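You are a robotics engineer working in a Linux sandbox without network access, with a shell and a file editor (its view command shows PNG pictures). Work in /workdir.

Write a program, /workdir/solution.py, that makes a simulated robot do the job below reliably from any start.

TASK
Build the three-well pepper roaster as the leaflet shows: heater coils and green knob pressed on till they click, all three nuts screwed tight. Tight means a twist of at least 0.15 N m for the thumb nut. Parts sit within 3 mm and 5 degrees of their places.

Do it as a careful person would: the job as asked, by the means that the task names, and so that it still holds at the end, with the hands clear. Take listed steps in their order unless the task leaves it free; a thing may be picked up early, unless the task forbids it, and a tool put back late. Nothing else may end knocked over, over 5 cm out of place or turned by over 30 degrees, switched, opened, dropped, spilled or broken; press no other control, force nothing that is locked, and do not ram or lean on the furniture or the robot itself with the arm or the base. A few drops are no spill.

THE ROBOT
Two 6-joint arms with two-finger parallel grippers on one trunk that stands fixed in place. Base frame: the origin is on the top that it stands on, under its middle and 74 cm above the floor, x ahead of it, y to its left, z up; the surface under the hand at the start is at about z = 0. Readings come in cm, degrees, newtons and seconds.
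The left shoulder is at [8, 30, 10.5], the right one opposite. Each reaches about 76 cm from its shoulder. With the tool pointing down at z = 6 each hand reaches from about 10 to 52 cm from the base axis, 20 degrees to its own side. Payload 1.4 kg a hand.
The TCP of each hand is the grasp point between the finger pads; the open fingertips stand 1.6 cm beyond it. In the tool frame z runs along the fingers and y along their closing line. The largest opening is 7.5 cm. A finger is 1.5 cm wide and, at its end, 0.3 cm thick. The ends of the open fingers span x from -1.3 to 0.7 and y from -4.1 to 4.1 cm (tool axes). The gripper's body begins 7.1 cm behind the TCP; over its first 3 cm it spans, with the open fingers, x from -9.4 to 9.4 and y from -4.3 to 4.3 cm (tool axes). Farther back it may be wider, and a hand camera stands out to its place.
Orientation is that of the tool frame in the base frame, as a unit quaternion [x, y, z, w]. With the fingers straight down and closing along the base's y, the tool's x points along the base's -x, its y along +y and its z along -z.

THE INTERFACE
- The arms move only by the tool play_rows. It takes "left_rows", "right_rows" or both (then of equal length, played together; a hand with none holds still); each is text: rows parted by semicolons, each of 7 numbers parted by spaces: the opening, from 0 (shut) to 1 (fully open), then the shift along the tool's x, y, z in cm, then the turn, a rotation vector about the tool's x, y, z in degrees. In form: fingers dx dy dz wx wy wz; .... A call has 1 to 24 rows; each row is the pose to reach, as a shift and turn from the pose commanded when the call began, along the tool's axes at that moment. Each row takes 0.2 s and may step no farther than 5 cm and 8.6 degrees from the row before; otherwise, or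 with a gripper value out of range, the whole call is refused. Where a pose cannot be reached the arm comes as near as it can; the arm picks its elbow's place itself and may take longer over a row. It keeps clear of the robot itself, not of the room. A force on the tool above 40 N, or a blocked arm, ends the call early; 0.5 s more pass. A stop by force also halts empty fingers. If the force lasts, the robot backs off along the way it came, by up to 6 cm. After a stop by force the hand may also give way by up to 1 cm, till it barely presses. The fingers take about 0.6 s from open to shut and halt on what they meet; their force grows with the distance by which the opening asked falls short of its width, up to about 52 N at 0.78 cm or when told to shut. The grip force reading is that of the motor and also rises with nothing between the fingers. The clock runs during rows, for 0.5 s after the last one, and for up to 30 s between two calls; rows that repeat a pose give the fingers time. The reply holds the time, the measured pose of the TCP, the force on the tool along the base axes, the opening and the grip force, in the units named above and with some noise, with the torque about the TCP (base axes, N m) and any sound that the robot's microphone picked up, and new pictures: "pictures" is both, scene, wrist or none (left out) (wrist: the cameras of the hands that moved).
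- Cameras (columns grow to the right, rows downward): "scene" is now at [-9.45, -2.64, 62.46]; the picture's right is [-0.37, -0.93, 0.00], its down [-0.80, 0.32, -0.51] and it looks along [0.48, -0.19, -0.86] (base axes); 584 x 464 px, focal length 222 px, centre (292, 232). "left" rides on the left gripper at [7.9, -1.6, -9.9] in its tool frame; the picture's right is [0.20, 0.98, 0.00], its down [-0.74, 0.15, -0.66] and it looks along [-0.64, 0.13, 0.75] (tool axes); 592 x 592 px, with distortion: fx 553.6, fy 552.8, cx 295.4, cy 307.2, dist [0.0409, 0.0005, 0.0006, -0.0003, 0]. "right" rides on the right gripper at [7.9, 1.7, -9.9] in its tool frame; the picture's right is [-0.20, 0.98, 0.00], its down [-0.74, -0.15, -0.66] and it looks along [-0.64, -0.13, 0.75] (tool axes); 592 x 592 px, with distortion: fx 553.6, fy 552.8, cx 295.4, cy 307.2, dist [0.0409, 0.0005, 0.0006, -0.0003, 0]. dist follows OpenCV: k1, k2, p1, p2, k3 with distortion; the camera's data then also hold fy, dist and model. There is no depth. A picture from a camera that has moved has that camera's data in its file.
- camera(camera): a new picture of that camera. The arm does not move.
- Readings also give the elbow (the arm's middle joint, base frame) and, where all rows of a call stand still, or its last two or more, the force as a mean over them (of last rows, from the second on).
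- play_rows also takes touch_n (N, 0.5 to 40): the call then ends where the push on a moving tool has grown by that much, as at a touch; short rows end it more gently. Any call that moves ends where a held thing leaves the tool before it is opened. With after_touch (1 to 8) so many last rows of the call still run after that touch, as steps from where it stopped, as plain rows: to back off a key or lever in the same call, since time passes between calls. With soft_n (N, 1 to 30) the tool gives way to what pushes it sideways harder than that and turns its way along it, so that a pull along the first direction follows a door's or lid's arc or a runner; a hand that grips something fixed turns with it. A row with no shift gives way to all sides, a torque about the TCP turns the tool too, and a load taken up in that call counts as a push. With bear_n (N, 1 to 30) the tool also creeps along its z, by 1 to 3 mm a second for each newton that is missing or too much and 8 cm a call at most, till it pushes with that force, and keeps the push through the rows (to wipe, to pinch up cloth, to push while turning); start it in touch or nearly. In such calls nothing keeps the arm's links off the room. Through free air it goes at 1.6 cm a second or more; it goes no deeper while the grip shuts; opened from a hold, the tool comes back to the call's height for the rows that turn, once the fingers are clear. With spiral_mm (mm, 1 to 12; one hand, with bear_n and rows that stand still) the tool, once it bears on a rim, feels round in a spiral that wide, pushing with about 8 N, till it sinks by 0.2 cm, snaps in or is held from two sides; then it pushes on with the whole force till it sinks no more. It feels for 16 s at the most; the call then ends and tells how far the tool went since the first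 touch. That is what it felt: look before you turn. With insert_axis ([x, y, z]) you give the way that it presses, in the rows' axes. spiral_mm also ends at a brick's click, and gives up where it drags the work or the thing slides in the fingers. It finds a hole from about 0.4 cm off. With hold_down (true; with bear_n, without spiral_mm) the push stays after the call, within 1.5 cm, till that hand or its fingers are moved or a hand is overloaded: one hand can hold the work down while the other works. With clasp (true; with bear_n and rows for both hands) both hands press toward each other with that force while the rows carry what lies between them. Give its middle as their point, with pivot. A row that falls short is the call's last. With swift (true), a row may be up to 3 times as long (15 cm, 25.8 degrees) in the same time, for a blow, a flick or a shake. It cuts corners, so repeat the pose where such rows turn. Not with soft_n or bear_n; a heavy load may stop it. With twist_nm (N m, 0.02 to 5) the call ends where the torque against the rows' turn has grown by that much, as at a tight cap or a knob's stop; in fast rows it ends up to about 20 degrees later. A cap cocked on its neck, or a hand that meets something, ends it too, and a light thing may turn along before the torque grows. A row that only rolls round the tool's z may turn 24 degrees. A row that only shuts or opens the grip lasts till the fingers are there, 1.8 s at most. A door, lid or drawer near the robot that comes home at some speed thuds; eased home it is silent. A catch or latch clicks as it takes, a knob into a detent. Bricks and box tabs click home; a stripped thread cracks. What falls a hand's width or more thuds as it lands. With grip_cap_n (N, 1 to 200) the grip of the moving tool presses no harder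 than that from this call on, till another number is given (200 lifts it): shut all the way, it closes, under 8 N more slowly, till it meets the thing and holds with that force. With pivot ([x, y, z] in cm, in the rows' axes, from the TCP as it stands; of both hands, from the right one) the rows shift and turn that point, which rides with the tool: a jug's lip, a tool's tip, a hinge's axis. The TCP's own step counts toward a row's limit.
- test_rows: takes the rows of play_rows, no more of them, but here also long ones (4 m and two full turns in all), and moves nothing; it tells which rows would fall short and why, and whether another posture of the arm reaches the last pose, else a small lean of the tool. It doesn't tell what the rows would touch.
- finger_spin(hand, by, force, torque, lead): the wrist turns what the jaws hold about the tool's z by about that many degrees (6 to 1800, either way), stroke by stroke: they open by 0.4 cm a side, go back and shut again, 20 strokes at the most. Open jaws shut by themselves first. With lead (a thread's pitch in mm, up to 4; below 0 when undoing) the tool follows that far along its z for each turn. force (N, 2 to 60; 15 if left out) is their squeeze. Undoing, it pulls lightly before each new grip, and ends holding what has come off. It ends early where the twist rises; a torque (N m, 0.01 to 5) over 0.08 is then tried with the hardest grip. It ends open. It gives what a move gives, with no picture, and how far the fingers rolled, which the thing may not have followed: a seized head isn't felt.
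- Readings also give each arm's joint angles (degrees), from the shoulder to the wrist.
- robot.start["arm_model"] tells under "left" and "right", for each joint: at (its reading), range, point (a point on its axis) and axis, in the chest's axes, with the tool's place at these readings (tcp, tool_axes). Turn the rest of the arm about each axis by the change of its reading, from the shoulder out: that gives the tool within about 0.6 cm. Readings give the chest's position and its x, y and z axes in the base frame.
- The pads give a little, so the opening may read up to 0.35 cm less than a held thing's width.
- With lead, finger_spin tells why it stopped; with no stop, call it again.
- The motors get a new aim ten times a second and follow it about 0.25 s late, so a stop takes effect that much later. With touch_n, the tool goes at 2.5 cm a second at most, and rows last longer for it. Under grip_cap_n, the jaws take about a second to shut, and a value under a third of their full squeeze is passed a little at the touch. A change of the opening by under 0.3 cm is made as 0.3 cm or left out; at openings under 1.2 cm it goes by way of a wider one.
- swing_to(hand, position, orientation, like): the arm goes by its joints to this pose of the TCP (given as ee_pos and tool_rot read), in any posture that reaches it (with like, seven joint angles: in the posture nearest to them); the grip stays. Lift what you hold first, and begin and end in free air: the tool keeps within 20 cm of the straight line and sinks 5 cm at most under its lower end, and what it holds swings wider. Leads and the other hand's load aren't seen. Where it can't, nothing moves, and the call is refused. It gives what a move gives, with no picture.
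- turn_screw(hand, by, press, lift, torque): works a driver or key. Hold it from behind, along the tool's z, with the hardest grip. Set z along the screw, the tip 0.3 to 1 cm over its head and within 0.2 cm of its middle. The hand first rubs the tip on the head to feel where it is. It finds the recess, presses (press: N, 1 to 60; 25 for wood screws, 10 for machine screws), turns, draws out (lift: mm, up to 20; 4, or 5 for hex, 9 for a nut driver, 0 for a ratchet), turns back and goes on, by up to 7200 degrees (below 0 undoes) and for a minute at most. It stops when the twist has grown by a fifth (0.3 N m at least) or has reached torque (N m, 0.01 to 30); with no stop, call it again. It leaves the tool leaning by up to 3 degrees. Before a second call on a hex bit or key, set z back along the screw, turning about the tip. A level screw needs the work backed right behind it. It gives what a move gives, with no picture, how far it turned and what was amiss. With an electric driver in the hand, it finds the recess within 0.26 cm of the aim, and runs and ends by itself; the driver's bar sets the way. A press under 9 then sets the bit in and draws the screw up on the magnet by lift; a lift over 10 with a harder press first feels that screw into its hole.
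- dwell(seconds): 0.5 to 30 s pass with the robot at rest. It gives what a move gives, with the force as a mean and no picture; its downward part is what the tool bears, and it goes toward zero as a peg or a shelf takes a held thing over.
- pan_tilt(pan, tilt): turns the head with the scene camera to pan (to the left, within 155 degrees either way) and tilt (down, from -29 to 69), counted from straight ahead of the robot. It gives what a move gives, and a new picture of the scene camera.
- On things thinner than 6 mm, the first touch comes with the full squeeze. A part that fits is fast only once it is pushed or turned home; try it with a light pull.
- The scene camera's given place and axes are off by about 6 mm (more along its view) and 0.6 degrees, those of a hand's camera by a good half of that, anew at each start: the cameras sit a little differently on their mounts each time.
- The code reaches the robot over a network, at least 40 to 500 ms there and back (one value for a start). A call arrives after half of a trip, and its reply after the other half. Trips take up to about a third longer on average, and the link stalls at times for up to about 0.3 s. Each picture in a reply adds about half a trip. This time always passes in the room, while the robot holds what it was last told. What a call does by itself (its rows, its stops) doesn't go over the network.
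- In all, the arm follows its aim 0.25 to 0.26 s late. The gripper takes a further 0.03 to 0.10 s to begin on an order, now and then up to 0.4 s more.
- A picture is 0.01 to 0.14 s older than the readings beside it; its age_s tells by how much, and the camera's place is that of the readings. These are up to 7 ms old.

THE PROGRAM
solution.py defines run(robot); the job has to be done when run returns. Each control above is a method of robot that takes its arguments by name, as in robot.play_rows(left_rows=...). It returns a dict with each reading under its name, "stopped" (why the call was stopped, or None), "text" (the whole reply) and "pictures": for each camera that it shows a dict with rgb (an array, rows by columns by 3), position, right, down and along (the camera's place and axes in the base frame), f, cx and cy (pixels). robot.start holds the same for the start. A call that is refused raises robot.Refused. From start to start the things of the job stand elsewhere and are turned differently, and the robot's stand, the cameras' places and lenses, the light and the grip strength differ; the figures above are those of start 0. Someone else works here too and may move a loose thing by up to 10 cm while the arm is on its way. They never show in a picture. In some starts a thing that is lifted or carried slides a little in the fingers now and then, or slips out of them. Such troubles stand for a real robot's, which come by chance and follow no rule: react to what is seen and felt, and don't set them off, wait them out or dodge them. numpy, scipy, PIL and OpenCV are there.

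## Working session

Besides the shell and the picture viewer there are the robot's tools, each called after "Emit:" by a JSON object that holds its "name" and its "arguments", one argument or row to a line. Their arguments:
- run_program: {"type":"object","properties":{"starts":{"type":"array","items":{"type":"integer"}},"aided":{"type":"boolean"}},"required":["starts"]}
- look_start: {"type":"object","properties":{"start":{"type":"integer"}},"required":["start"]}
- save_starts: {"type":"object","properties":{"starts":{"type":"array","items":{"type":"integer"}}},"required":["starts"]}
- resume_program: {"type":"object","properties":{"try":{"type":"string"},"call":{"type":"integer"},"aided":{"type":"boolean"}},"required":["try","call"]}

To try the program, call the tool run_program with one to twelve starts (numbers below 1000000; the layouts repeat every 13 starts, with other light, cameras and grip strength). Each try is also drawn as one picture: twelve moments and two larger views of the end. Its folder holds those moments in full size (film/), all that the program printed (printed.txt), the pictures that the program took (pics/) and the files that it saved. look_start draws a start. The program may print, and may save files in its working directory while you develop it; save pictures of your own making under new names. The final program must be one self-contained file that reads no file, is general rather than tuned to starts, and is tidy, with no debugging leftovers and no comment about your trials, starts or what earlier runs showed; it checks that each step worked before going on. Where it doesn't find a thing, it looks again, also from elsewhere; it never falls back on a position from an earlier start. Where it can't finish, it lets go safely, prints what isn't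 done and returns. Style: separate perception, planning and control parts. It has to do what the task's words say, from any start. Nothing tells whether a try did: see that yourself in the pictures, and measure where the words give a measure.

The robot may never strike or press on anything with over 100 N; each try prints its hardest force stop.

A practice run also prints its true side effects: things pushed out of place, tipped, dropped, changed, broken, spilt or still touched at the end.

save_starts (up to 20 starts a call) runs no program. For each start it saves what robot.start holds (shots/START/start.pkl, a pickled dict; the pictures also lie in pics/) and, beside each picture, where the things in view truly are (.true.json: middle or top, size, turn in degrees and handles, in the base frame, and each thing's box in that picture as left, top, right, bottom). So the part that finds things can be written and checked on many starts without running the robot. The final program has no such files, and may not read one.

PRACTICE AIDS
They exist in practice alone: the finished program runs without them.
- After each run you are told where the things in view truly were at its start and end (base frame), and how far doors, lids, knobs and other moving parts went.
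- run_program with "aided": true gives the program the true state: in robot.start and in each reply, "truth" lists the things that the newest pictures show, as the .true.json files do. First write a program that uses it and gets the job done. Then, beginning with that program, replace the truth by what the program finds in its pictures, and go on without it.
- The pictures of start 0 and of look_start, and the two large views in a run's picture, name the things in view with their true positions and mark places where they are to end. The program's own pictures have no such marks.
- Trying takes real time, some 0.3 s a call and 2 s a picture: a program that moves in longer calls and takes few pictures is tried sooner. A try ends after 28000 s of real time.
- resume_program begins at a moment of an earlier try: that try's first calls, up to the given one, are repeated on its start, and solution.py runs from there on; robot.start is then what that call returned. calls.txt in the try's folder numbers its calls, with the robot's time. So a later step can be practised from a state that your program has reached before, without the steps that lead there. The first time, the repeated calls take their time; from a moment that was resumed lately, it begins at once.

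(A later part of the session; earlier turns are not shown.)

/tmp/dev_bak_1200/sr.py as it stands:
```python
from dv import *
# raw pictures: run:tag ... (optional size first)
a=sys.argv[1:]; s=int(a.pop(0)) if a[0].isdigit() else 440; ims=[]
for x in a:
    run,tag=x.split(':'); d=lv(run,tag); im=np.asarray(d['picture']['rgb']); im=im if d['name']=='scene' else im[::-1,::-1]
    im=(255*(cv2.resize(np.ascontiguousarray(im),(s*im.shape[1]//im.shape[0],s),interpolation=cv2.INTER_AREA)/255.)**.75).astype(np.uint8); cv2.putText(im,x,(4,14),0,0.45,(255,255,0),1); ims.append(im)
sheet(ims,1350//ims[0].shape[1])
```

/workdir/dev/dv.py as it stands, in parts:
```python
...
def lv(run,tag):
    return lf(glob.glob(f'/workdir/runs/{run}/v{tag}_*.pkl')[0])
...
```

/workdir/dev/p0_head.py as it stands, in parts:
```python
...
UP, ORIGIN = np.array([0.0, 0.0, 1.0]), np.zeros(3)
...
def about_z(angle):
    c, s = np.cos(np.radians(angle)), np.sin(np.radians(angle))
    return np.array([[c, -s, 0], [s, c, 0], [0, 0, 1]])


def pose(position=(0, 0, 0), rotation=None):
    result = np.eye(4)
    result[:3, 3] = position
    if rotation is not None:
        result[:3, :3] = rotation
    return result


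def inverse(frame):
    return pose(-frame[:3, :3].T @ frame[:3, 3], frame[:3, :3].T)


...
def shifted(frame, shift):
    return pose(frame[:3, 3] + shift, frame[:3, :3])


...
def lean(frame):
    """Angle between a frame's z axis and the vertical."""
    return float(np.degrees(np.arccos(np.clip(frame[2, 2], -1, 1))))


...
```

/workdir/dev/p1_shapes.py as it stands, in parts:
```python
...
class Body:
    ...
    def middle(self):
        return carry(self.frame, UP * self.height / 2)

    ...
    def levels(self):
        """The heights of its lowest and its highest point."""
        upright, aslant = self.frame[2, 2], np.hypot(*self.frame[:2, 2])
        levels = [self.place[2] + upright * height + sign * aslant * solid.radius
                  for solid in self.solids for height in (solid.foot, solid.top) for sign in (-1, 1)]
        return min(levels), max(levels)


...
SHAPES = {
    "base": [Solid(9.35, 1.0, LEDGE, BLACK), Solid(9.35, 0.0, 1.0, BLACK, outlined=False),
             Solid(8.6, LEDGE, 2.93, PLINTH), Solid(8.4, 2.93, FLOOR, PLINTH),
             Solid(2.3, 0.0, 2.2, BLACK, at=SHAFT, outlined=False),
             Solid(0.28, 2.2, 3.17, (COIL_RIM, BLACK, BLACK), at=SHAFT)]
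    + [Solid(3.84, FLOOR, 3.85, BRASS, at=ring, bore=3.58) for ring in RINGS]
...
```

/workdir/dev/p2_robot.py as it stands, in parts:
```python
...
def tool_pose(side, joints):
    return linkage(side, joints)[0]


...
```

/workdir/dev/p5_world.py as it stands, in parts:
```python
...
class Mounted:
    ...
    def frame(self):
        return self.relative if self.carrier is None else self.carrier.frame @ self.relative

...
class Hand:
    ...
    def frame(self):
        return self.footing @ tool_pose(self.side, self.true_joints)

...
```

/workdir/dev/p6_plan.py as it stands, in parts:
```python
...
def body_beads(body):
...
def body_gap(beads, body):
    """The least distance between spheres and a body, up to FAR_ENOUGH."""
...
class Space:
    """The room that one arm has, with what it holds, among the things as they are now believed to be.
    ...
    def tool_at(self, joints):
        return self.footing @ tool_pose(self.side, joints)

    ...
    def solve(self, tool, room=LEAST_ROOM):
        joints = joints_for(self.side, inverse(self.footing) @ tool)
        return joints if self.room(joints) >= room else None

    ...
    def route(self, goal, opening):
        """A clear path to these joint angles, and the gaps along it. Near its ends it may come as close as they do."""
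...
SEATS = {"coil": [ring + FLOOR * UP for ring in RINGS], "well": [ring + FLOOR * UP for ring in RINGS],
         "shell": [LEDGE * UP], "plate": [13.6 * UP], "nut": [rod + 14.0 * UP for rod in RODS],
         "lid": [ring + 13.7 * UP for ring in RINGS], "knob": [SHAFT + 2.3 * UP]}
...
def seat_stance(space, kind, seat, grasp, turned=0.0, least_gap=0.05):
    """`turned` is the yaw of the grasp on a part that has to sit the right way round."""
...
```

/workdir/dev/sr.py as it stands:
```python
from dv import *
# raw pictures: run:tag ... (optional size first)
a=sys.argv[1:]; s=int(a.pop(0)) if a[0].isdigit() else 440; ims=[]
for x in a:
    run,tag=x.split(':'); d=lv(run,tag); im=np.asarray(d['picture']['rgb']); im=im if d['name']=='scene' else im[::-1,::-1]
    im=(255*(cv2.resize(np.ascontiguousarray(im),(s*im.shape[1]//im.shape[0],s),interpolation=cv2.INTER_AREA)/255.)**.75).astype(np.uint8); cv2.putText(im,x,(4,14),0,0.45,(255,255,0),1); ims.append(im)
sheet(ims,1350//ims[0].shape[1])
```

```bash
cd /workdir/runs; grep -v "_\(left\|right\|scene\) \(coil\|plate\|nut\|lid\|well\|knob\)" 035_start11/log.txt | sed -n '/CHECKPOINT survey/,$p' | cut -c1-190 | head -70
```

```text
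CHECKPOINT survey call 10 t 32.0
     011_scene base 0.86/215 [-0.02 -0.01  0.08 -0.13 -0.12  0.01]
     011_scene shell 0.74/47 [ 0.09  0.   -0.08 -0.03  0.02  0.01]
[12 t=40] pick shell [ 38.22 -16.56] left pitch 35 yaw -87 roll 0 merit 2.7 1.9
     015_left shell 0.02/7! [ 0.04  0.02  0.06 -0.01 -0.02 -0.  ]
  [15] lose shell [ 38.22 -16.56   0.  ]
  [15 t=47] recover [(2.6, [29.2, -17.1, 17.4])]
the shell is not where it was
CHECKPOINT trouble15 call 15 t 47.3
     017_scene base 0.85/207 [-0.03 -0.01  0.1  -0.11 -0.12  0.01]
     017_scene shell 0.59/27 [ 1.13 -1.24 -0.06 -0.04  0.05 -0.03]
  [20] look_at [ 46.18 -12.05   5.6 ] True []
     020_right shell 0.79/704 [ 0.62  0.08 -0.02 -0.4   0.52 -0.11]
  [20] identify shell True [ 46.88 -11.97   5.6 ] tilt 0 axis 44 TRUE [46.8, -12.1] [0.0, 11.2] tilt 0 yaw -91.0
[21 t=67] pick shell [ 46.88 -11.97] left pitch 42 yaw -60 roll 0 merit 2.8 1.7
     023_left shell 0.67/254 [-1.3  -1.54  0.7  -2.27  0.32 -0.05]
    [24] ease left miss 1.00 [-0.36  2.1   0.01 -0.32 -0.61  0.54] F [-1.2  1.5 -2.7]
    [25] ease left miss 0.08 [-0.02 -0.15 -0.02  0.09 -0.13  0.06] F [ 0.8 -1.6 -0.4]
     026_left shell 0.77/327 [-0.03 -0.34  0.05 -0.11  0.1  -0.23]
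    [27] ease left miss 0.21 [-0.01 -0.6   0.44 -0.47 -0.16  0.13] F [ 0.4  0.7 -1.4]
    [28] ease left miss 0.28 [-0.01 -0.55 -0.08  0.1  -0.02  0.06] F [-0.9  0.1  0.5]
    [29] ease left miss 0.45 [ 0.   -0.51 -0.65  0.27  0.02  0.04] F [ 2.6 -2.8  1.9]
    [30] ease left miss 0.31 [ 0.02 -0.55 -0.2   0.27 -0.02 -0.04] F [ 1.5 -0.9  2.5]
     031_left shell 0.77/311 [ 0.01 -0.01 -0.04  0.11  0.13 -0.02]
    [32] ease left miss 0.20 [ 0.01 -0.23 -0.33  0.25 -0.09 -0.07] F [-0.4  0.6  0.5]
     033_left shell 0.77/317 [ 0.04 -0.    0.    0.05  0.08  0.01]
    [35] ease left miss 0.18 [ 0.01  0.16  0.4  -0.34 -0.02  0.11] F [-3.2  4.8 -2.1]
     036_left shell 0.75/335 [-0.06  0.1   0.04 -0.05  0.21  0.02]
     040_left shell 0.78/261 [ 0.01 -0.05  0.11 -0.12 -0.41  0.  ]
  [40] picked gap 0.35 [-0.25 -0.02 -0.34 -0.16 -0.48  0.18]
     043_left shell 0.34/123! [  1.5   -0.45  -0.28  -8.64 -20.97   0.81]
    [44] ease left miss 0.91 [-0.03 -0.46  1.73  0.36 -0.03  0.37] F [-0.3  0.5 -5. ]
    [45] ease left miss 0.74 [ 0.01 -0.43  0.27  1.    0.41  0.22] F [ 0.6  0.3 -3.7]
     046_left shell 0.33/119! [  1.61  -0.45  -0.34  -8.51 -21.1   -0.28]
    [47] ease left miss 0.65 [-0.03  0.36 -0.04  1.08  0.48 -0.12] F [ 0.4 -0.2 -3.6]
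    [48] ease left miss 0.61 [-0.08 -0.45  0.17  0.68  0.47 -0.08] F [-0.5 -0.2 -3.8]
    [49] ease left miss 0.56 [-0.08 -0.39  0.02  0.77  0.33 -0.03] F [-1.2  1.7 -4.7]
    [50] ease left miss 0.51 [-0.08 -0.07 -0.    0.71  0.33 -0.21] F [-0.2 -0.3 -2.8]
     051_left shell 0.34/123! [  1.83  -0.59  -0.35  -9.4  -21.57  -0.32]
    [52] ease left miss 0.47 [-0.08 -0.01 -0.34  0.86  0.4  -0.04] F [-0.4  0.7 -3.7]
    [53] ease left miss 0.46 [-0.03  0.07  0.15  0.55  0.46 -0.13] F [-1.1  1.4 -3.8]
    [54] ease left miss 0.46 [-0.04  0.11  0.05  0.61  0.48 -0.05] F [-0.4 -0.2 -2.7]
    [55] ease left miss 0.40 [-0.05  0.07  0.18  0.43  0.39 -0.07] F [-0.6  3.1 -6.7]
     056_left shell 0.34/123! [  1.98  -0.6   -0.36  -9.25 -21.88  -0.32]
    [57] ease left miss 0.37 [-0.09  0.01  0.2   0.36  0.29 -0.11] F [-0.3  1.5 -4.5]
    [58] ease left miss 0.34 [-0.06  0.09 -0.25  0.67  0.24 -0.07] F [-0.7  2.6 -3. ]
    [59] ease left miss 0.34 [-0.08  0.12  0.15  0.39  0.23 -0.06] F [-1.3  2.9 -5.7]
    [60] ease left miss 0.29 [-0.06  0.05  0.2   0.26  0.28  0.04] F [-1.1  1.6 -3.8]
     061_left shell 0.34/123! [  1.89  -0.6   -0.37  -9.33 -21.39  -0.21]
    [62] ease left miss 0.27 [-0.01  0.64 -0.4   0.56  0.47 -0.11] F [-0.2  0.2 -3.5]
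    [63] ease left miss 0.26 [ 0.03  0.9  -0.6   0.74  0.48 -0.07] F [-0.4  1.  -3.7]
    [64] ease left miss 0.50 [-0.12  1.32 -1.67  0.79  0.69 -0.54] F [ 0.1  0.1 -1.9]
   [64] sink shell gate 13.2 True from [ 0.03  0.3  13.47] to [ 0.49  0.01  8.94  0.98 -0.46  0.11] TRUE [34.4, 4.9] [10.7, 33.2] tilt 31 yaw -62.0
    [65] ease left miss 0.62 [-0.12  0.66 -0.76 -0.13  1.01 -0.5 ] F [-0.7  4.7 -6. ]
    [66] ease left miss 0.62 [-0.17  0.47 -0.53 -0.38  0.81 -0.61] F [-0.6  3.5 -5.5]
    [67] ease left miss 0.61 [-0.13  0.23 -0.28 -0.58  0.87 -0.55] F [ 0.7  2.4 -4.3]
    [68] ease left miss 0.59 [-0.27 -0.22  0.11 -0.91  0.54 -0.55] F [ 1.5  4.6 -5.9]
     069_left shell 0.65/235 [  2.38  -0.86   0.42  -9.55 -25.08  -0.06]
  [69 t=229] recover [(0.28, [28.8, -2.6, 21.2])]
the left arm is too short
CHECKPOINT trouble69 call 69 t 228.6
  [70 t=233] recover [(0.27, [28.8, -3.5, 29.9])]
the left arm cannot set the shell down
CHECKPOINT trouble70 call 70 t 232.7
  [70 t=233] recover [(0.27, [28.8, -3.5, 29.9])]
there is no room to put the shell down
CHECKPOINT trouble70 call 70 t 232.7
  [70 t=233] recover [(0.27, [28.8, -3.5, 29.9])]
there is no room to put the shell down
CHECKPOINT trouble70 call 70 t 232.7
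```

```bash
cd /workdir/runs; for s in 0 4; do echo == $s; sed -n '/CHECKPOINT survey/,/CHECKPOINT shell/p' 035_start$s/log.txt | grep "pick\|sink\|recover\|^the\|fitted\|put down\|lose" | cut -c1-200; done
```

```text
== 0
[19 t=60] pick shell [ 43.82 -48.98] right pitch 35 yaw -41 roll 0 merit 2.8 2.0
  [22] lose shell [ 43.82 -48.98   0.  ]
  [22 t=68] recover [(2.65, [37.4, -55.1, 16.5])]
the shell is not where it was
[26 t=76] pick shell [ 50.75 -50.34] right pitch 42 yaw -32 roll 0 merit 2.8 1.8
  [40] picked gap 0.30 [-0.08 -0.02  0.13 -0.16 -0.15 -0.23]
   [52] sink shell gate 13.2 True from [ 0.03  0.06 13.48] to [0.1  0.05 8.7  0.05 0.13 0.12] TRUE [30.5, -25.2] [15.5, 26.9] tilt 1 yaw -65.0
   [61] sink shell gate 8.2 True from [ 0.03 -0.08  8.52] to [ 0.05  0.32  1.95 -0.03  0.14  0.34] TRUE [30.5, -25.3] [10.5, 21.9] tilt 1 yaw -65.0
   [70] sink shell gate 1.4 False from [0.03 0.03 1.78] to [ 0.12  0.27  0.36  0.49 -0.28  0.37] TRUE [30.4, -25.2] [3.7, 15.2] tilt 1 yaw -65.0
   [79] sink shell gate 1.4 False from [-0.07 -0.04  1.82] to [ 0.15  0.33  0.3   0.4  -0.44  0.32] TRUE [30.4, -25.2] [3.7, 15.3] tilt 1 yaw -64.0
   [87] sink shell gate 1.4 False from [ 0.04 -0.01  1.85] to [ 0.06  0.35  0.33  0.55 -0.11  0.34] TRUE [30.6, -25.2] [3.8, 15.3] tilt 1 yaw -64.0
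   [96] sink shell gate 1.4 False from [ 0.04 -0.01  1.85] to [ 0.27  0.34  0.3   0.37 -0.66  0.34] TRUE [30.3, -25.3] [3.8, 15.3] tilt 1 yaw -65.0
   [104] sink shell gate 1.4 False from [0.03 0.01 1.78] to [ 0.15  0.29  0.32  0.22 -0.43  0.29] TRUE [30.4, -25.1] [3.8, 15.3] tilt 1 yaw -64.0
   [113] sink shell gate 1.4 False from [-0.04  0.03  1.74] to [ 0.15  0.19  0.32  0.57 -0.61  0.04] TRUE [30.4, -25.4] [3.7, 15.2] tilt 1 yaw -65.0
  [115 t=351] recover [(0.3, [28.9, -33.9, 14.6])]
the shell does not go in
   [129] sink shell gate 13.2 True from [ 0.06  0.03 13.48] to [-0.07  0.1   8.63  0.24  0.35 -0.16] TRUE [30.5, -25.2] [15.5, 26.9] tilt 1 yaw -64.0
   [138] sink shell gate 8.2 True from [ 0.01 -0.    8.61] to [ 0.22  0.07  2.05 -0.05  0.12 -0.01] TRUE [30.4, -25.2] [10.6, 22.1] tilt 1 yaw -65.0
   [154] sink shell gate 1.4 True from [0.09 0.07 1.76] to [ 0.21  0.11  0.2   0.09 -0.47 -0.22] TRUE [30.5, -24.9] [3.9, 15.3] tilt 1 yaw -64.0
  [157] fitted [ 0.01 -0.    0.09] lean 0.1 TRUE [30.6, -24.9] [2.4, 13.6] tilt 0 yaw -64.0
== 4
[11 t=34] pick shell [ 41.56 -19.21] right pitch 42 yaw 4 roll 0 merit 2.8 1.7
  [24] picked gap 0.34 [-0.08 -0.02 -0.04  0.07 -0.32 -0.01]
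   [37] sink shell gate 13.2 True from [ 0.03 -0.08 13.52] to [ 0.02 -0.04  8.39 -0.69  0.39 -0.1 ] TRUE [32.2, 5.4] [15.4, 27.0] tilt 1 yaw -66.0
   [49] sink shell gate 8.2 True from [ 0.01 -0.01  8.56] to [-0.13  0.38  1.86 -0.32  0.27  0.41] TRUE [32.2, 5.5] [10.4, 22.0] tilt 1 yaw -66.0
   [65] sink shell gate 1.4 False from [0.02 0.05 1.92] to [-0.07  0.21  1.13  0.33 -0.08  0.09] TRUE [32.2, 5.4] [3.8, 15.3] tilt 1 yaw -66.0
   [84] sink shell gate 1.4 False from [-0.04  0.05  1.84] to [-0.04  0.26  0.52  0.59 -0.07  0.22] TRUE [32.2, 5.4] [3.7, 15.3] tilt 1 yaw -66.0
   [102] sink shell gate 1.4 False from [-0.09  0.07  1.72] to [-0.08  0.18  1.08  0.21  0.05  0.23] TRUE [32.3, 5.4] [3.6, 15.2] tilt 1 yaw -66.0
   [110] sink shell gate 1.4 False from [-0.01 -0.06  1.79] to [ 0.21  0.09  1.01  0.31 -0.36 -0.09] TRUE [32.0, 5.3] [3.6, 15.2] tilt 1 yaw -66.0
   [119] sink shell gate 1.4 False from [-0.03 -0.02  1.96] to [-0.1   0.27  0.32  0.58  0.21  0.2 ] TRUE [32.3, 5.4] [3.9, 15.4] tilt 1 yaw -66.0
   [138] sink shell gate 1.4 False from [0.14 0.04 2.  ] to [-0.05  0.4   0.44  1.09  0.01  0.24] TRUE [32.4, 5.2] [3.9, 15.5] tilt 1 yaw -66.0
  [141 t=475] recover [(0.34, [33.7, -2.1, 14.6])]
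the shell does not go in
   [160] sink shell gate 13.2 True from [-0.04  0.   13.55] to [ 0.09  0.2   8.35 -0.6   0.03  0.05] TRUE [32.2, 5.5] [15.5, 27.0] tilt 1 yaw -66.0
   [174] sink shell gate 8.2 True from [-0.03 -0.04  8.45] to [ 0.03  0.33  1.8  -0.28  0.32  0.27] TRUE [32.2, 5.4] [10.3, 21.9] tilt 1 yaw -66.0
   [185] sink shell gate 1.4 False from [-0.03  0.04  1.93] to [ 0.01  0.18  1.17  0.44 -0.13  0.09] TRUE [32.2, 5.3] [3.9, 15.3] tilt 1 yaw -66.0
   [203] sink shell gate 1.4 False from [-0.04  0.1   1.82] to [ 0.07  0.12  1.02  0.39  0.09 -0.02] TRUE [32.2, 5.4] [3.7, 15.3] tilt 1 yaw -66.0
   [221] sink shell gate 1.4 False from [-0.15  0.03  1.76] to [-0.04  0.15  1.09  0.16 -0.16  0.23] TRUE [32.2, 5.4] [3.6, 15.2] tilt 1 yaw -66.0
   [239] sink shell gate 1.4 False from [-0.15 -0.02  1.67] to [ 0.08  0.13  1.04  0.12 -0.16 -0.05] TRUE [31.9, 5.3] [3.5, 15.2] tilt 1 yaw -66.0
   [248] sink shell gate 1.4 False from [-0.   -0.02  1.82] to [ 0.06  0.13  0.4   0.42 -0.01  0.09] TRUE [32.2, 5.4] [3.6, 15.3] tilt 1 yaw -66.0
   [266] sink shell gate 1.4 False from [0.08 0.06 1.93] to [-0.08  0.31  1.02  0.51 -0.09  0.37] TRUE [32.3, 5.2] [3.9, 15.3] tilt 1 yaw -66.0
  [268 t=921] recover [(0.34, [33.3, -2.1, 14.5])]
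the shell does not go in
  [277] put down shell [ 21.17 -57.7    5.6 ] tilt 0
[280 t=957] pick shell [ 21.1 -57.3] right pitch 50 yaw -78 roll 0 merit 2.8 1.4
  [295] picked gap 0.30 [ 0.14 -0.03 -0.24 -0.17  0.08  0.39]
  [300 t=1017] recover [(0.32, [33.4, -3.2, 26.5])]
the right hand is held up
   [316] sink shell gate 13.2 True from [-0.01 -0.03 13.64] to [-0.02  0.19  8.41 -0.47  0.6   0.02] TRUE [32.2, 5.6] [15.8, 27.2] tilt 1 yaw -71.0
   [329] sink shell gate 8.2 True from [0.05 0.01 8.57] to [-0.04  0.26  2.27 -0.1   0.18  0.15] TRUE [32.3, 5.6] [10.9, 22.1] tilt 0 yaw -71.0
   [339] sink shell gate 1.4 False from [0.01 0.02 1.81] to [ 0.22  0.09  1.33  0.51 -0.25 -0.26] TRUE [32.2, 5.6] [4.1, 15.4] tilt 0 yaw -71.0
   [357] sink shell gate 1.4 False from [ 0.13 -0.1   1.8 ] to [-0.07  0.02  1.01  0.03 -0.05  0.12] TRUE [32.2, 5.4] [4.0, 15.3] tilt 1 yaw -72.0
   [366] sink shell gate 1.4 False from [-0.01  0.01  1.66] to [-0.1   0.19  0.25  0.38  0.28  0.07] TRUE [32.4, 5.5] [3.8, 15.2] tilt 1 yaw -72.0
   [380] sink shell gate 1.4 False from [ 0.03 -0.05  1.79] to [-0.02  0.2   1.27  0.4  -0.27  0.14] TRUE [32.0, 5.5] [4.0, 15.4] tilt 0 yaw -71.0
   [389] sink shell gate 1.4 True from [ 0.03 -0.08  1.8 ] to [ 0.06  0.07  0.18  0.09 -0.03 -0.07] TRUE [32.2, 5.6] [4.0, 15.4] tilt 1 yaw -72.0
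  [392] fitted [0.01 0.01 0.01] lean 0.1 TRUE [32.1, 5.7] [2.4, 13.6] tilt 0 yaw -71.0
```

```bash
cd /workdir/runs; for d in 028_start* 031_start* 035_start1 035_start7 035_start10; do echo "$d $(grep 'pick shell' $d/log.txt | sed 's/.*pick shell//; s/roll 0 merit.*//' | tr '\n' ';') $(grep 'sink shell gate 1.4' $d/log.txt | sed 's/.*gate 1.4 //; s/from.*to//; s/TRUE.*//' | awk '{print}' | tr -s ' ' | cut -c1-27 | tr '\n' ' ')"; done; cd ../dev; python sr.py 330 035_start11:036 035_start11:040 035_start11:043 035_start11:069
```

```text
028_start0  [ 43.64 -49.01] right pitch 35 yaw -41 ; True [ 0.01 0.11 0.06 0.11  
028_start1  
028_start10  
028_start11  [ 38.41 -16.27] left pitch 35 yaw -75 ; True [-0.03 -0.12 0.19 -0.2 
028_start12  [ 41.32 -48.03] right pitch 35 yaw -41 ; True [ 0.07 0.2 0.1 0.15 -0 
028_start2  [ 39.61 -48.92] right pitch 35 yaw -43 ; True [ 0.21 0.08 0.09 -0.02 
028_start4  [ 41.45 -19.19] left pitch 42 yaw -26 ; [ 41.83 -19.38] right pitch 42 yaw 4 ; False [ 0.07 0.16 1.16 0.31 False [ 0.09 0.2 1.23 0.43  False [ 0.12 0.1 1.13 0.43  False [ 0.05 0.05 1.13 0.27 False [-0.02 0.2 1.25 0.28  False [-0.12 0.29 0.53 0.48 False [ 0.06 -0.11 1.04 0.0 False [-0.01 0.23 1.34 0.21 True [ 0.07 0.01 0.06 0.24  
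028_start6  
028_start7  [ 39.55 -50.12] right pitch 35 yaw -44 ; True [ 0.09 0.05 0.02 -0.02 
028_start8  [ 34.13 -15.96] left pitch 35 yaw -73 ; False [ 0.05 -0.16 1.09 -0. True [-0.01 -0. 0.22 -0.02  
028_start9  
031_start13  [ 43.94 -49.43] right pitch 35 yaw -42 ; True [ 0.11 -0.04 0.09 -0.0 
031_start14  [ 38.79 -39.76] right pitch 35 yaw -30 ; True [ 0.04 0.12 0.04 0.03  
031_start15  [ 40.67 -48.69] right pitch 35 yaw -43 ; True [-0. 0.05 0.06 0.09 -0 
031_start17  [ 40.9  -20.93] left pitch 42 yaw -89 ; False [ 0.07 -0.08 0.32 -0. False [ 0.09 0. 1.18 -0.15  False [ 0.06 0.15 1.02 -0.0 True [ 0.06 0.14 0.22 0.11  
031_start19  [ 40.69 -37.87] right pitch 35 yaw 1 ; True [ 0.01 0.03 0.06 0. -0 
031_start20  [ 39.31 -50.04] right pitch 35 yaw -45 ; True [ 0.1 0.06 0.02 0.06 - 
031_start21  [ 34.95 -16.1 ] left pitch 35 yaw -75 ; False [ 0.07 -0.22 1.01 -0. True [-0.09 -0.11 0.23 -0.2 
031_start22  [ 36.64 -49.52] right pitch 35 yaw -46 ; True [ 0.1 0.04 0.13 -0.03  
031_start23  [ 38.77 -37.4 ] right pitch 35 yaw 0 ; True [ 0.15 -0.11 0.1 0.1 - 
031_start24  [ 38.33 -16.01] left pitch 35 yaw -74 ; True [ 0.11 0.05 0.23 -0.18 
035_start1  [ 39.1  -40.89] right pitch 35 yaw -3 ; False [ 0.66 0.57 1.78 1.52 True [0.07 0.19 0.19 0.31 0 
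035_start7  [ 39.51 -50.2 ] right pitch 35 yaw -20 ; True [0.05 0.07 0.13 0.04 0 
035_start10  [ 38.26 -37.08] right pitch 35 yaw 1 ; True [ 0.08 0.14 0.24 0.15  
```

View /tmp/m1.png

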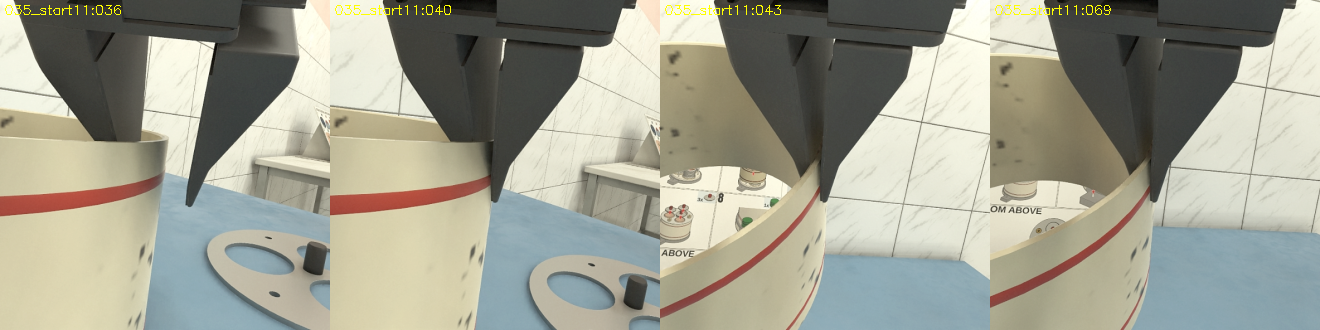

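```bash
cd /workdir/dev; sed -n 38,46p ../runs/035_start11/calls.txt; cat > t24.py <<'E'
from dv import *
P=pickle.load(open('/workdir/runs/035_start11/plays.pkl','rb'))
for n,side,load,aims,j,F,tw,gap,gf in P:
    if 38<=n<=45: T=tool_pose(side,j); print(n,side,load,T[:3,3],'lean %.0f'%(180-lean(T)),'F',F,'gap',gap,gf, 'lag',j-aims[-1])
d=lv('035_start11','040'); W=d['world']; part=[p for p in W.parts if p.kind=='shell'][0]; part.seat=SEATS['shell'][0]
st=seat_stance(Space(W,'left',None,[part]),'shell',W.base.frame@pose(part.seat),inverse(part.relative),least_gap=-0.3)
sp=Space(W,'left',part); tool=W.base.frame@pose(part.seat,about_z(st.yaw))@inverse(part.relative)
goal=next(j for j in (sp.solve(shifted(tool,(14.2+l)*UP),0.5) for l in (2.5,1.5,0.5,0)) if j is not None)
path,gaps=sp.route(goal,0.35); print(W.bounds)
for j,g in list(zip(path,gaps))[::2]:
    B=Body(SHAPES['shell'],sp.tool_at(j)@part.relative); bb=body_beads(B)
    print(j.round(),'gap %.1f'%g,'shell',B.middle.round(1),'tilt %.0f'%lean(B.frame),'low %.1f'%B.levels[0],'maxx %.1f'%bb[:,0].max(),'base %.1f'%body_gap(bb,W.base.body))
E
python t24.py
```

```text
38 120.5 s play_rows
39 121.7 s play_rows
40 122.5 s play_rows
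41 128.3 s play_rows
42 129.2 s play_rows
43 130.0 s play_rows
44 136.2 s play_rows
45 140.6 s play_rows
46 141.4 s play_rows
38 left shell [ 38.13 -16.05  12.1 ] lean 42 F [-6.3  7.5 -7.3] gap 0.35 51.0 lag [-0.02 -0.21  3.76  0.51 -0.86  1.09]
39 left shell [ 38.55 -16.7   13.81] lean 44 F [-6.6  8.9 -6.9] gap 0.35 51.4 lag [ 0.04  0.17 -0.1   2.03 -0.89  1.44]
40 left shell [ 38.5  -16.66  13.71] lean 44 F [-7.2  8.1 -7.4] gap 0.35 51.2 lag [ 0.01  0.33 -0.3   2.4  -1.03  1.51]
42 left shell [27.92 -3.32 29.53] lean 42 F [ 3.1 -4.8  2.1] gap 0.28 50.5 lag [-0.24  0.65  1.18 -1.35 -3.42  0.23]
43 left shell [27.88 -3.23 29.6 ] lean 42 F [ 3.6 -5.2  2. ] gap 0.28 50.9 lag [-0.15  0.59  1.06  0.17 -1.79  0.61]
44 left shell [27.92 -2.28 25.9 ] lean 40 F [-0.3  0.5 -5. ] gap 0.28 51.1 lag [-0.08  0.    2.1   0.96 -1.21  1.06]
45 left shell [28.   -2.25 26.62] lean 41 F [ 0.6  0.3 -3.7] gap 0.28 50.9 lag [ 0.02  0.03  0.67  1.59 -0.72  0.91]
(47.0, np.float64(63.46595615343173), -75.0)
[53. 39. 57. 42. 85. -4.] gap -5.7 shell [ 46.7 -12.3   8.7] tilt 1 low 3.0 maxx 55.7 base 4.0
[54. 38. 57. 44. 87. -2.] gap -4.9 shell [ 45.8 -11.4   9.7] tilt 1 low 4.0 maxx 54.9 base 3.7
[55. 34. 57. 48. 91.  3.] gap -2.4 shell [44.  -9.4 11.9] tilt 2 low 6.1 maxx 53.2 base 2.7
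[56. 31. 57. 52. 94.  7.] gap -0.0 shell [42.2 -7.3 14.1] tilt 2 low 8.1 maxx 51.4 base -0.0
[57. 28. 57. 57. 98. 12.] gap 2.3 shell [40.3 -5.2 16.2] tilt 3 low 10.2 maxx 49.5 base 2.3
[ 58.  24.  57.  61. 102.  16.] gap 4.0 shell [38.5 -2.9 18.2] tilt 3 low 12.2 maxx 47.7 base 4.0
[ 59.  21.  57.  65. 105.  21.] gap 2.9 shell [36.6 -0.6 20.2] tilt 2 low 14.2 maxx 45.8 base 2.9
[ 60.  17.  57.  70. 109.  25.] gap 1.1 shell [34.8  1.8 22.1] tilt 2 low 16.2 maxx 43.9 base 1.1
[ 61.  14.  57.  74. 113.  30.] gap 2.8 shell [33.   4.2 23.8] tilt 1 low 18.2 maxx 42.1 base 2.8
[ 62.  12.  57.  76. 115.  32.] gap 3.9 shell [32.1  5.5 24.7] tilt 0 low 19.1 maxx 41.1 base 3.9
```

```bash
cd /workdir/runs; awk '/\[52\] sink/,/\[79\] sink/' 035_start0/log.txt | cut -c1-170; echo; awk '/\[49\] sink/,/\[65\] sink/' 035_start4/log.txt | cut -c1-170
```

```text
   [52] sink shell gate 13.2 True from [ 0.03  0.06 13.48] to [0.1  0.05 8.7  0.05 0.13 0.12] TRUE [30.5, -25.2] [15.5, 26.9] tilt 1 yaw -65.0
    [53] ease right miss 0.11 [ 0.18  0.3   0.15 -0.16  0.08  0.15] F [-0.1  0.2 -5.5]
    [54] ease right miss 0.17 [ 0.04  0.03 -0.04 -0.26  0.08  0.09] F [ 0.1  1.6 -3.5]
    [55] ease right miss 0.08 [ 0.42  0.45 -0.24  0.18  0.32  0.23] F [ 0.  -1.4 -5.1]
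    [56] ease right miss 0.11 [-0.44 -0.01  0.14 -0.13 -0.24 -0.11] F [-0.2 -0.2 -5.6]
     057_right shell 0.76/344 [ 0.   -0.    0.   -0.   -0.02 -0.  ]
    [58] ease right miss 0.15 [ 0.25 -0.25 -0.22  0.33  0.1  -0.05] F [ 1.   0.5 -3.2]
    [59] ease right miss 0.28 [0.6  0.06 0.   0.3  0.24 0.17] F [ 0.1 -1.8 -4.2]
    [60] ease right miss 0.23 [ 0.83  0.29 -0.29 -0.13  0.45  0.31] F [-0.6 -1.3 -3. ]
    [61] ease right miss 0.32 [ 1.15  0.3  -0.17 -0.01  0.58  0.58] F [-0.1  0.5 -3.9]
   [61] sink shell gate 8.2 True from [ 0.03 -0.08  8.52] to [ 0.05  0.32  1.95 -0.03  0.14  0.34] TRUE [30.5, -25.3] [10.5, 21.9] tilt 1 yaw -65.0
    [62] ease right miss 0.26 [ 0.9   0.31 -0.06 -0.14  0.45  0.51] F [-1.2  0.7 -5.5]
    [63] ease right miss 0.16 [ 0.48  0.2  -0.11 -0.21  0.26  0.18] F [ 0.   0.1 -5. ]
    [64] ease right miss 0.06 [ 0.13  0.17  0.14 -0.21  0.11 -0.01] F [ 0.1  1.1 -4.8]
    [65] ease right miss 0.12 [ 0.15 -0.16  0.04 -0.19  0.24  0.09] F [ 0.2  0.5 -3.9]
     066_right base 0.45/7! [ 0.01  0.2   0.04  0.03 -0.06  0.38]
     066_right shell 0.78/354 [ 0.    0.   -0.    0.02 -0.02  0.  ]
    [67] ease right miss 0.04 [-0.24  0.13  0.06 -0.07 -0.19  0.14] F [-0.3 -0.1 -5. ]
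     068_right base 0.44/7! [-0.03  0.23 -0.02  0.05  0.05  0.41]
     068_right shell 0.78/349 [ 0.    0.   -0.    0.01 -0.03 -0.  ]
    [69] ease right miss 0.20 [-0.19 -0.11 -0.4   0.24 -0.43  0.02] F [-1.  -1.6 -3.2]
    [70] ease right miss 0.37 [-0.02  0.18 -0.81  0.45 -0.66  0.06] F [ 0.4  0.2 -2.4]
   [70] sink shell gate 1.4 False from [0.03 0.03 1.78] to [ 0.12  0.27  0.36  0.49 -0.28  0.37] TRUE [30.4, -25.2] [3.7, 15.2] tilt 1 yaw -65.0
     072_right base 0.44/7! [ 0.02  0.21  0.04  0.03 -0.07  0.42]
     072_right shell 0.78/356 [ 0.01  0.    0.01  0.07 -0.07 -0.  ]
    [73] ease right miss 0.12 [-0.2  -0.14 -0.02  0.16  0.12  0.08] F [-1.3  1.  -5. ]
    [74] ease right miss 0.21 [ 0.46  0.13 -0.05  0.11  0.03  0.03] F [-1.4  0.3 -4.7]
    [75] ease right miss 0.08 [-0.08  0.4  -0.21  0.23 -0.11 -0.02] F [ 0.2  0.7 -3.9]
    [76] ease right miss 0.09 [ 0.12  0.1  -0.22  0.28  0.13 -0.12] F [-0.1 -0.2 -4.1]
     077_right base 0.39/6! [-0.02  0.2  -0.    0.04  0.01  0.35]
     077_right shell 0.77/348 [ 0.   -0.   -0.01 -0.04 -0.1   0.  ]
    [78] ease right miss 0.35 [ 0.56 -0.02 -0.4   0.41 -0.04  0.4 ] F [-0.5 -1.  -3. ]
    [79] ease right miss 0.41 [ 0.35 -0.07 -0.53  0.22 -0.34  0.34] F [ 0.6  0.6 -1.8]
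   [79] sink shell gate 1.4 False from [-0.07 -0.04  1.82] to [ 0.15  0.33  0.3   0.4  -0.44  0.32] TRUE [30.4, -25.2] [3.7, 15.3] tilt 1 yaw -64.0

   [49] sink shell gate 8.2 True from [ 0.01 -0.01  8.56] to [-0.13  0.38  1.86 -0.32  0.27  0.41] TRUE [32.2, 5.5] [10.4, 22.0] tilt 1 yaw -66.0
    [50] ease right miss 0.25 [ 0.3   0.65 -0.46 -0.    0.21  0.04] F [-0.1  0.8 -3.2]
    [51] ease right miss 0.11 [ 0.03  0.17  0.02 -0.05 -0.13 -0.14] F [-0.4 -0.8 -5.7]
    [52] ease right miss 0.11 [-0.07  0.21 -0.3   0.02 -0.12 -0.15] F [ 0.1  0.4 -4.4]
    [53] ease right miss 0.10 [-0.04  0.19 -0.06 -0.11 -0.05  0.12] F [-0.7 -0.4 -4.4]
     054_right base 0.58/6! [-0.04  0.14  0.11  0.18 -0.11  0.05]
     054_right shell 0.79/347 [-0.    0.   -0.    0.03 -0.    0.  ]
    [55] ease right miss 0.11 [ 0.04 -0.07 -0.03 -0.08 -0.02  0.1 ] F [-0.4  0.9 -4.9]
    [56] ease right miss 0.15 [ 0.09 -0.03 -0.14  0.14 -0.11  0.19] F [ 0.1  0.4 -4.8]
    [57] ease right miss 0.06 [-0.06 -0.03  0.18 -0.22 -0.16  0.11] F [-1.5 -1.2 -6.3]
    [58] ease right miss 0.17 [ 0.13 -0.07  0.01 -0.03 -0.11  0.08] F [ 0.7  0.1 -3.3]
     059_right base 0.34/3! [ 0.01 -0.05 -0.07 -0.09  0.07 -0.01]
     059_right shell 0.79/349 [-0.    0.    0.    0.03 -0.01  0.  ]
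    [60] ease right miss 0.14 [ 0.13 -0.14  0.06 -0.11 -0.03  0.03] F [ 0.6 -0.3 -4.4]
    [61] ease right miss 0.10 [-0.09 -0.06 -0.14  0.03 -0.02 -0.09] F [-1.  -0.8 -6. ]
    [62] ease right miss 0.11 [-0.08 -0.01 -0.17  0.02 -0.01 -0.08] F [-0.7 -1.1 -5.7]
    [63] ease right miss 0.08 [-0.07 -0.11  0.   -0.15 -0.14 -0.18] F [-0.2 -0.5 -4.3]
     064_right base 0.29/3! [-0.03  0.06  0.01  0.04 -0.01  0.03]
     064_right shell 0.79/352 [-0.    0.    0.    0.03 -0.01  0.  ]
    [65] ease right miss 0.33 [ 0.18 -0.13 -0.77  0.68 -0.07  0.18] F [ 0.   0.2 -3.6]
   [65] sink shell gate 1.4 False from [0.02 0.05 1.92] to [-0.07  0.21  1.13  0.33 -0.08  0.09] TRUE [32.2, 5.4] [3.8, 15.3] tilt 1 yaw -66.0
```

```bash
cd /workdir/dev; cat > t25.py <<'E'
from dv import *
for run,a,b in (('035_start0',62,72),('035_start4',56,66),('031_start13',0,0)):
    P=pickle.load(open('/workdir/runs/%s/plays.pkl'%run,'rb'))
    if not a: b=max(p[0] for p in P if p[2]=='shell')+1; a=b-7
    for n,side,load,aims,j,F,tw,gap,gf in P:
        if a<=n<=b: T=tool_pose(side,j); print(run[4:],n,T[:3,3],'j',j.round(1),'F',F,'lag',j-aims[-1])
E
python t25.py
```

```text
start0 62 [ 29.23 -34.12  15.17] j [ -9.5 -39.  132.3  43.1  89.8  -3.7] F [-1.2  0.7 -5.5] lag [ 0.69  0.54  0.46  1.31  1.11 -0.14]
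start0 63 [ 29.24 -34.25  15.26] j [ -9.9 -39.1 132.2  43.   89.6  -4.1] F [ 0.   0.1 -5. ] lag [ 0.31  0.44  0.41  1.24  0.93 -0.44]
start0 64 [ 29.16 -34.31  15.11] j [-10.1 -39.1 132.4  43.   89.4  -4.2] F [ 0.1  1.1 -4.8] lag [ 0.07  0.41  0.65  1.24  0.79 -0.63]
start0 65 [ 29.15 -34.33  15.28] j [-10.1 -39.4 132.4  43.   89.6  -4.1] F [ 0.2  0.5 -3.9] lag [ 0.09  0.12  0.56  1.26  0.91 -0.53]
start0 66 [ 29.15 -34.33  15.29] j [-10.1 -39.4 132.3  43.1  89.6  -4.1] F [-0.1  0.2 -3.7] lag [ 0.02  0.19  0.52  1.35  0.82 -0.57]
start0 67 [ 29.13 -34.3   15.14] j [-10.4 -39.1 132.4  43.2  89.2  -4.1] F [-0.3 -0.1 -5. ] lag [-0.14  0.38  0.58  1.37  0.52 -0.48]
start0 68 [ 29.13 -34.3   15.15] j [-10.4 -39.1 132.3  43.2  89.2  -4.1] F [-0.1  1.1 -4.5] lag [-0.04  0.33  0.53  1.42  0.59 -0.54]
start0 69 [ 29.14 -34.24  14.3 ] j [-10.3 -39.8 134.7  41.2  89.   -4.2] F [-1.  -1.6 -3.2] lag [-0.1   0.16  0.14  1.68  0.31 -0.6 ]
start0 70 [ 29.22 -34.16  13.67] j [-10.3 -39.8 136.1  39.8  88.8  -4.2] F [ 0.4  0.2 -2.4] lag [-0.01  0.42 -0.25  1.87  0.12 -0.56]
start0 71 [ 29.34 -34.18  15.32] j [-10.3 -39.1 132.3  42.7  88.8  -4.1] F [-2.   0.4 -8.1] lag [-0.04 -0.37  1.53  0.14  0.78 -0.56]
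start0 72 [ 29.2  -34.16  15.27] j [-10.2 -39.1 132.2  43.2  88.8  -4.2] F [-1.7  0.2 -7.6] lag [-0.03 -0.35  1.43  1.11  0.78 -0.69]
start4 56 [33.38 -3.36 14.41] j [ 52.5   2.6 103.1  42.  117.6  34.4] F [ 0.1  0.4 -4.8] lag [ 0.05  0.58  0.46  2.06 -0.04 -0.61]
start4 57 [33.42 -3.39 14.27] j [ 52.4   2.6 103.4  41.6 117.5  34.3] F [-1.5 -1.2 -6.3] lag [-0.04  0.59  0.79  1.7  -0.09 -0.69]
start4 58 [33.37 -3.36 14.37] j [ 52.5   2.6 103.2  41.8 117.6  34.3] F [ 0.7  0.1 -3.3] lag [ 0.07  0.54  0.62  1.9  -0.04 -0.74]
start4 59 [33.38 -3.36 14.37] j [ 52.5   2.6 103.2  41.8 117.6  34.3] F [ 0.1  0.9 -4.2] lag [ 0.01  0.58  0.6   1.9  -0.01 -0.78]
start4 60 [33.39 -3.37 14.4 ] j [ 52.5   2.5 103.3  41.7 117.6  34.2] F [ 0.6 -0.3 -4.4] lag [ 0.07  0.48  0.67  1.81  0.02 -0.78]
start4 61 [33.47 -3.42 14.45] j [ 52.4   2.6 103.1  41.9 117.6  34.1] F [-1.  -0.8 -6. ] lag [-0.05  0.55  0.47  1.95  0.04 -0.9 ]
start4 62 [33.48 -3.4  14.44] j [ 52.4   2.6 103.   41.9 117.6  34.1] F [-0.7 -1.1 -5.7] lag [-0.04  0.6   0.44  1.94  0.04 -0.9 ]
start4 63 [33.45 -3.39 14.42] j [ 52.4   2.5 103.2  41.7 117.5  34. ] F [-0.2 -0.5 -4.3] lag [-0.04  0.5   0.61  1.77 -0.07 -1.  ]
start4 64 [33.45 -3.39 14.43] j [ 52.4   2.5 103.2  41.7 117.5  34. ] F [ 0.9  0.1 -3.9] lag [-0.01  0.54  0.59  1.86 -0.02 -0.93]
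start4 65 [33.39 -3.31 13.62] j [ 52.5   2.6 104.9  39.9 117.6  34.4] F [ 0.   0.2 -3.6] lag [ 0.1   0.48 -0.16  2.6  -0.01 -0.63]
start4 66 [33.37 -3.34 14.3 ] j [ 52.5   2.5 103.4  41.5 117.5  34.3] F [-0.9 -1.7 -7.3] lag [-0.13  0.68  1.86  0.71 -0.06 -0.93]
start13 261 [ 31.96 -34.07  15.32] j [-13.3 -25.5 122.6  47.7  77.2 -22.8] F [-1.1  0.2 -5.5] lag [-0.26 -0.1   0.56  0.65  0.92 -0.7 ]
start13 262 [ 32.1  -34.02  15.15] j [-13.  -24.9 122.4  47.6  77.5 -22.6] F [ 1.  -0.7 -3. ] lag [ 0.1   0.53  0.4   0.57  1.25 -0.48]
start13 263 [ 32.11 -33.96  15.26] j [-13.  -25.1 122.5  47.5  77.2 -22.8] F [-0.3 -0.4 -4.3] lag [ 0.07  0.28  0.43  0.5   0.95 -0.63]
start13 264 [ 32.04 -33.93  15.19] j [-12.9 -25.1 122.5  47.7  77.3 -22.8] F [-1.1  0.4 -4.5] lag [ 0.18  0.31  0.46  0.68  1.05 -0.7 ]
start13 265 [ 32.04 -33.93  15.2 ] j [-12.8 -25.1 122.5  47.7  77.5 -22.7] F [-0.8 -1.4 -4.6] lag [ 0.19  0.26  0.46  0.64  1.23 -0.54]
start13 266 [ 32.07 -34.05  14.13] j [-13.  -25.3 125.   45.3  77.5 -22.7] F [ 0.6  1.1 -3.7] lag [ 0.03  0.38  0.24  0.73  1.29 -0.52]
start13 267 [ 32.13 -34.03  13.51] j [-13.1 -25.3 126.5  43.8  77.3 -22.9] F [ 1.  -0.4 -2.7] lag [-0.01  0.44 -0.04  0.89  1.03 -0.73]
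start13 268 [ 32.37 -33.66  13.8 ] j [-13.1 -25.6 126.5  43.2  76.1 -21.8] F [ 0.   0.3 -1.4] lag [-0.03  0.12 -0.06  0.31 -0.18  0.33]
```

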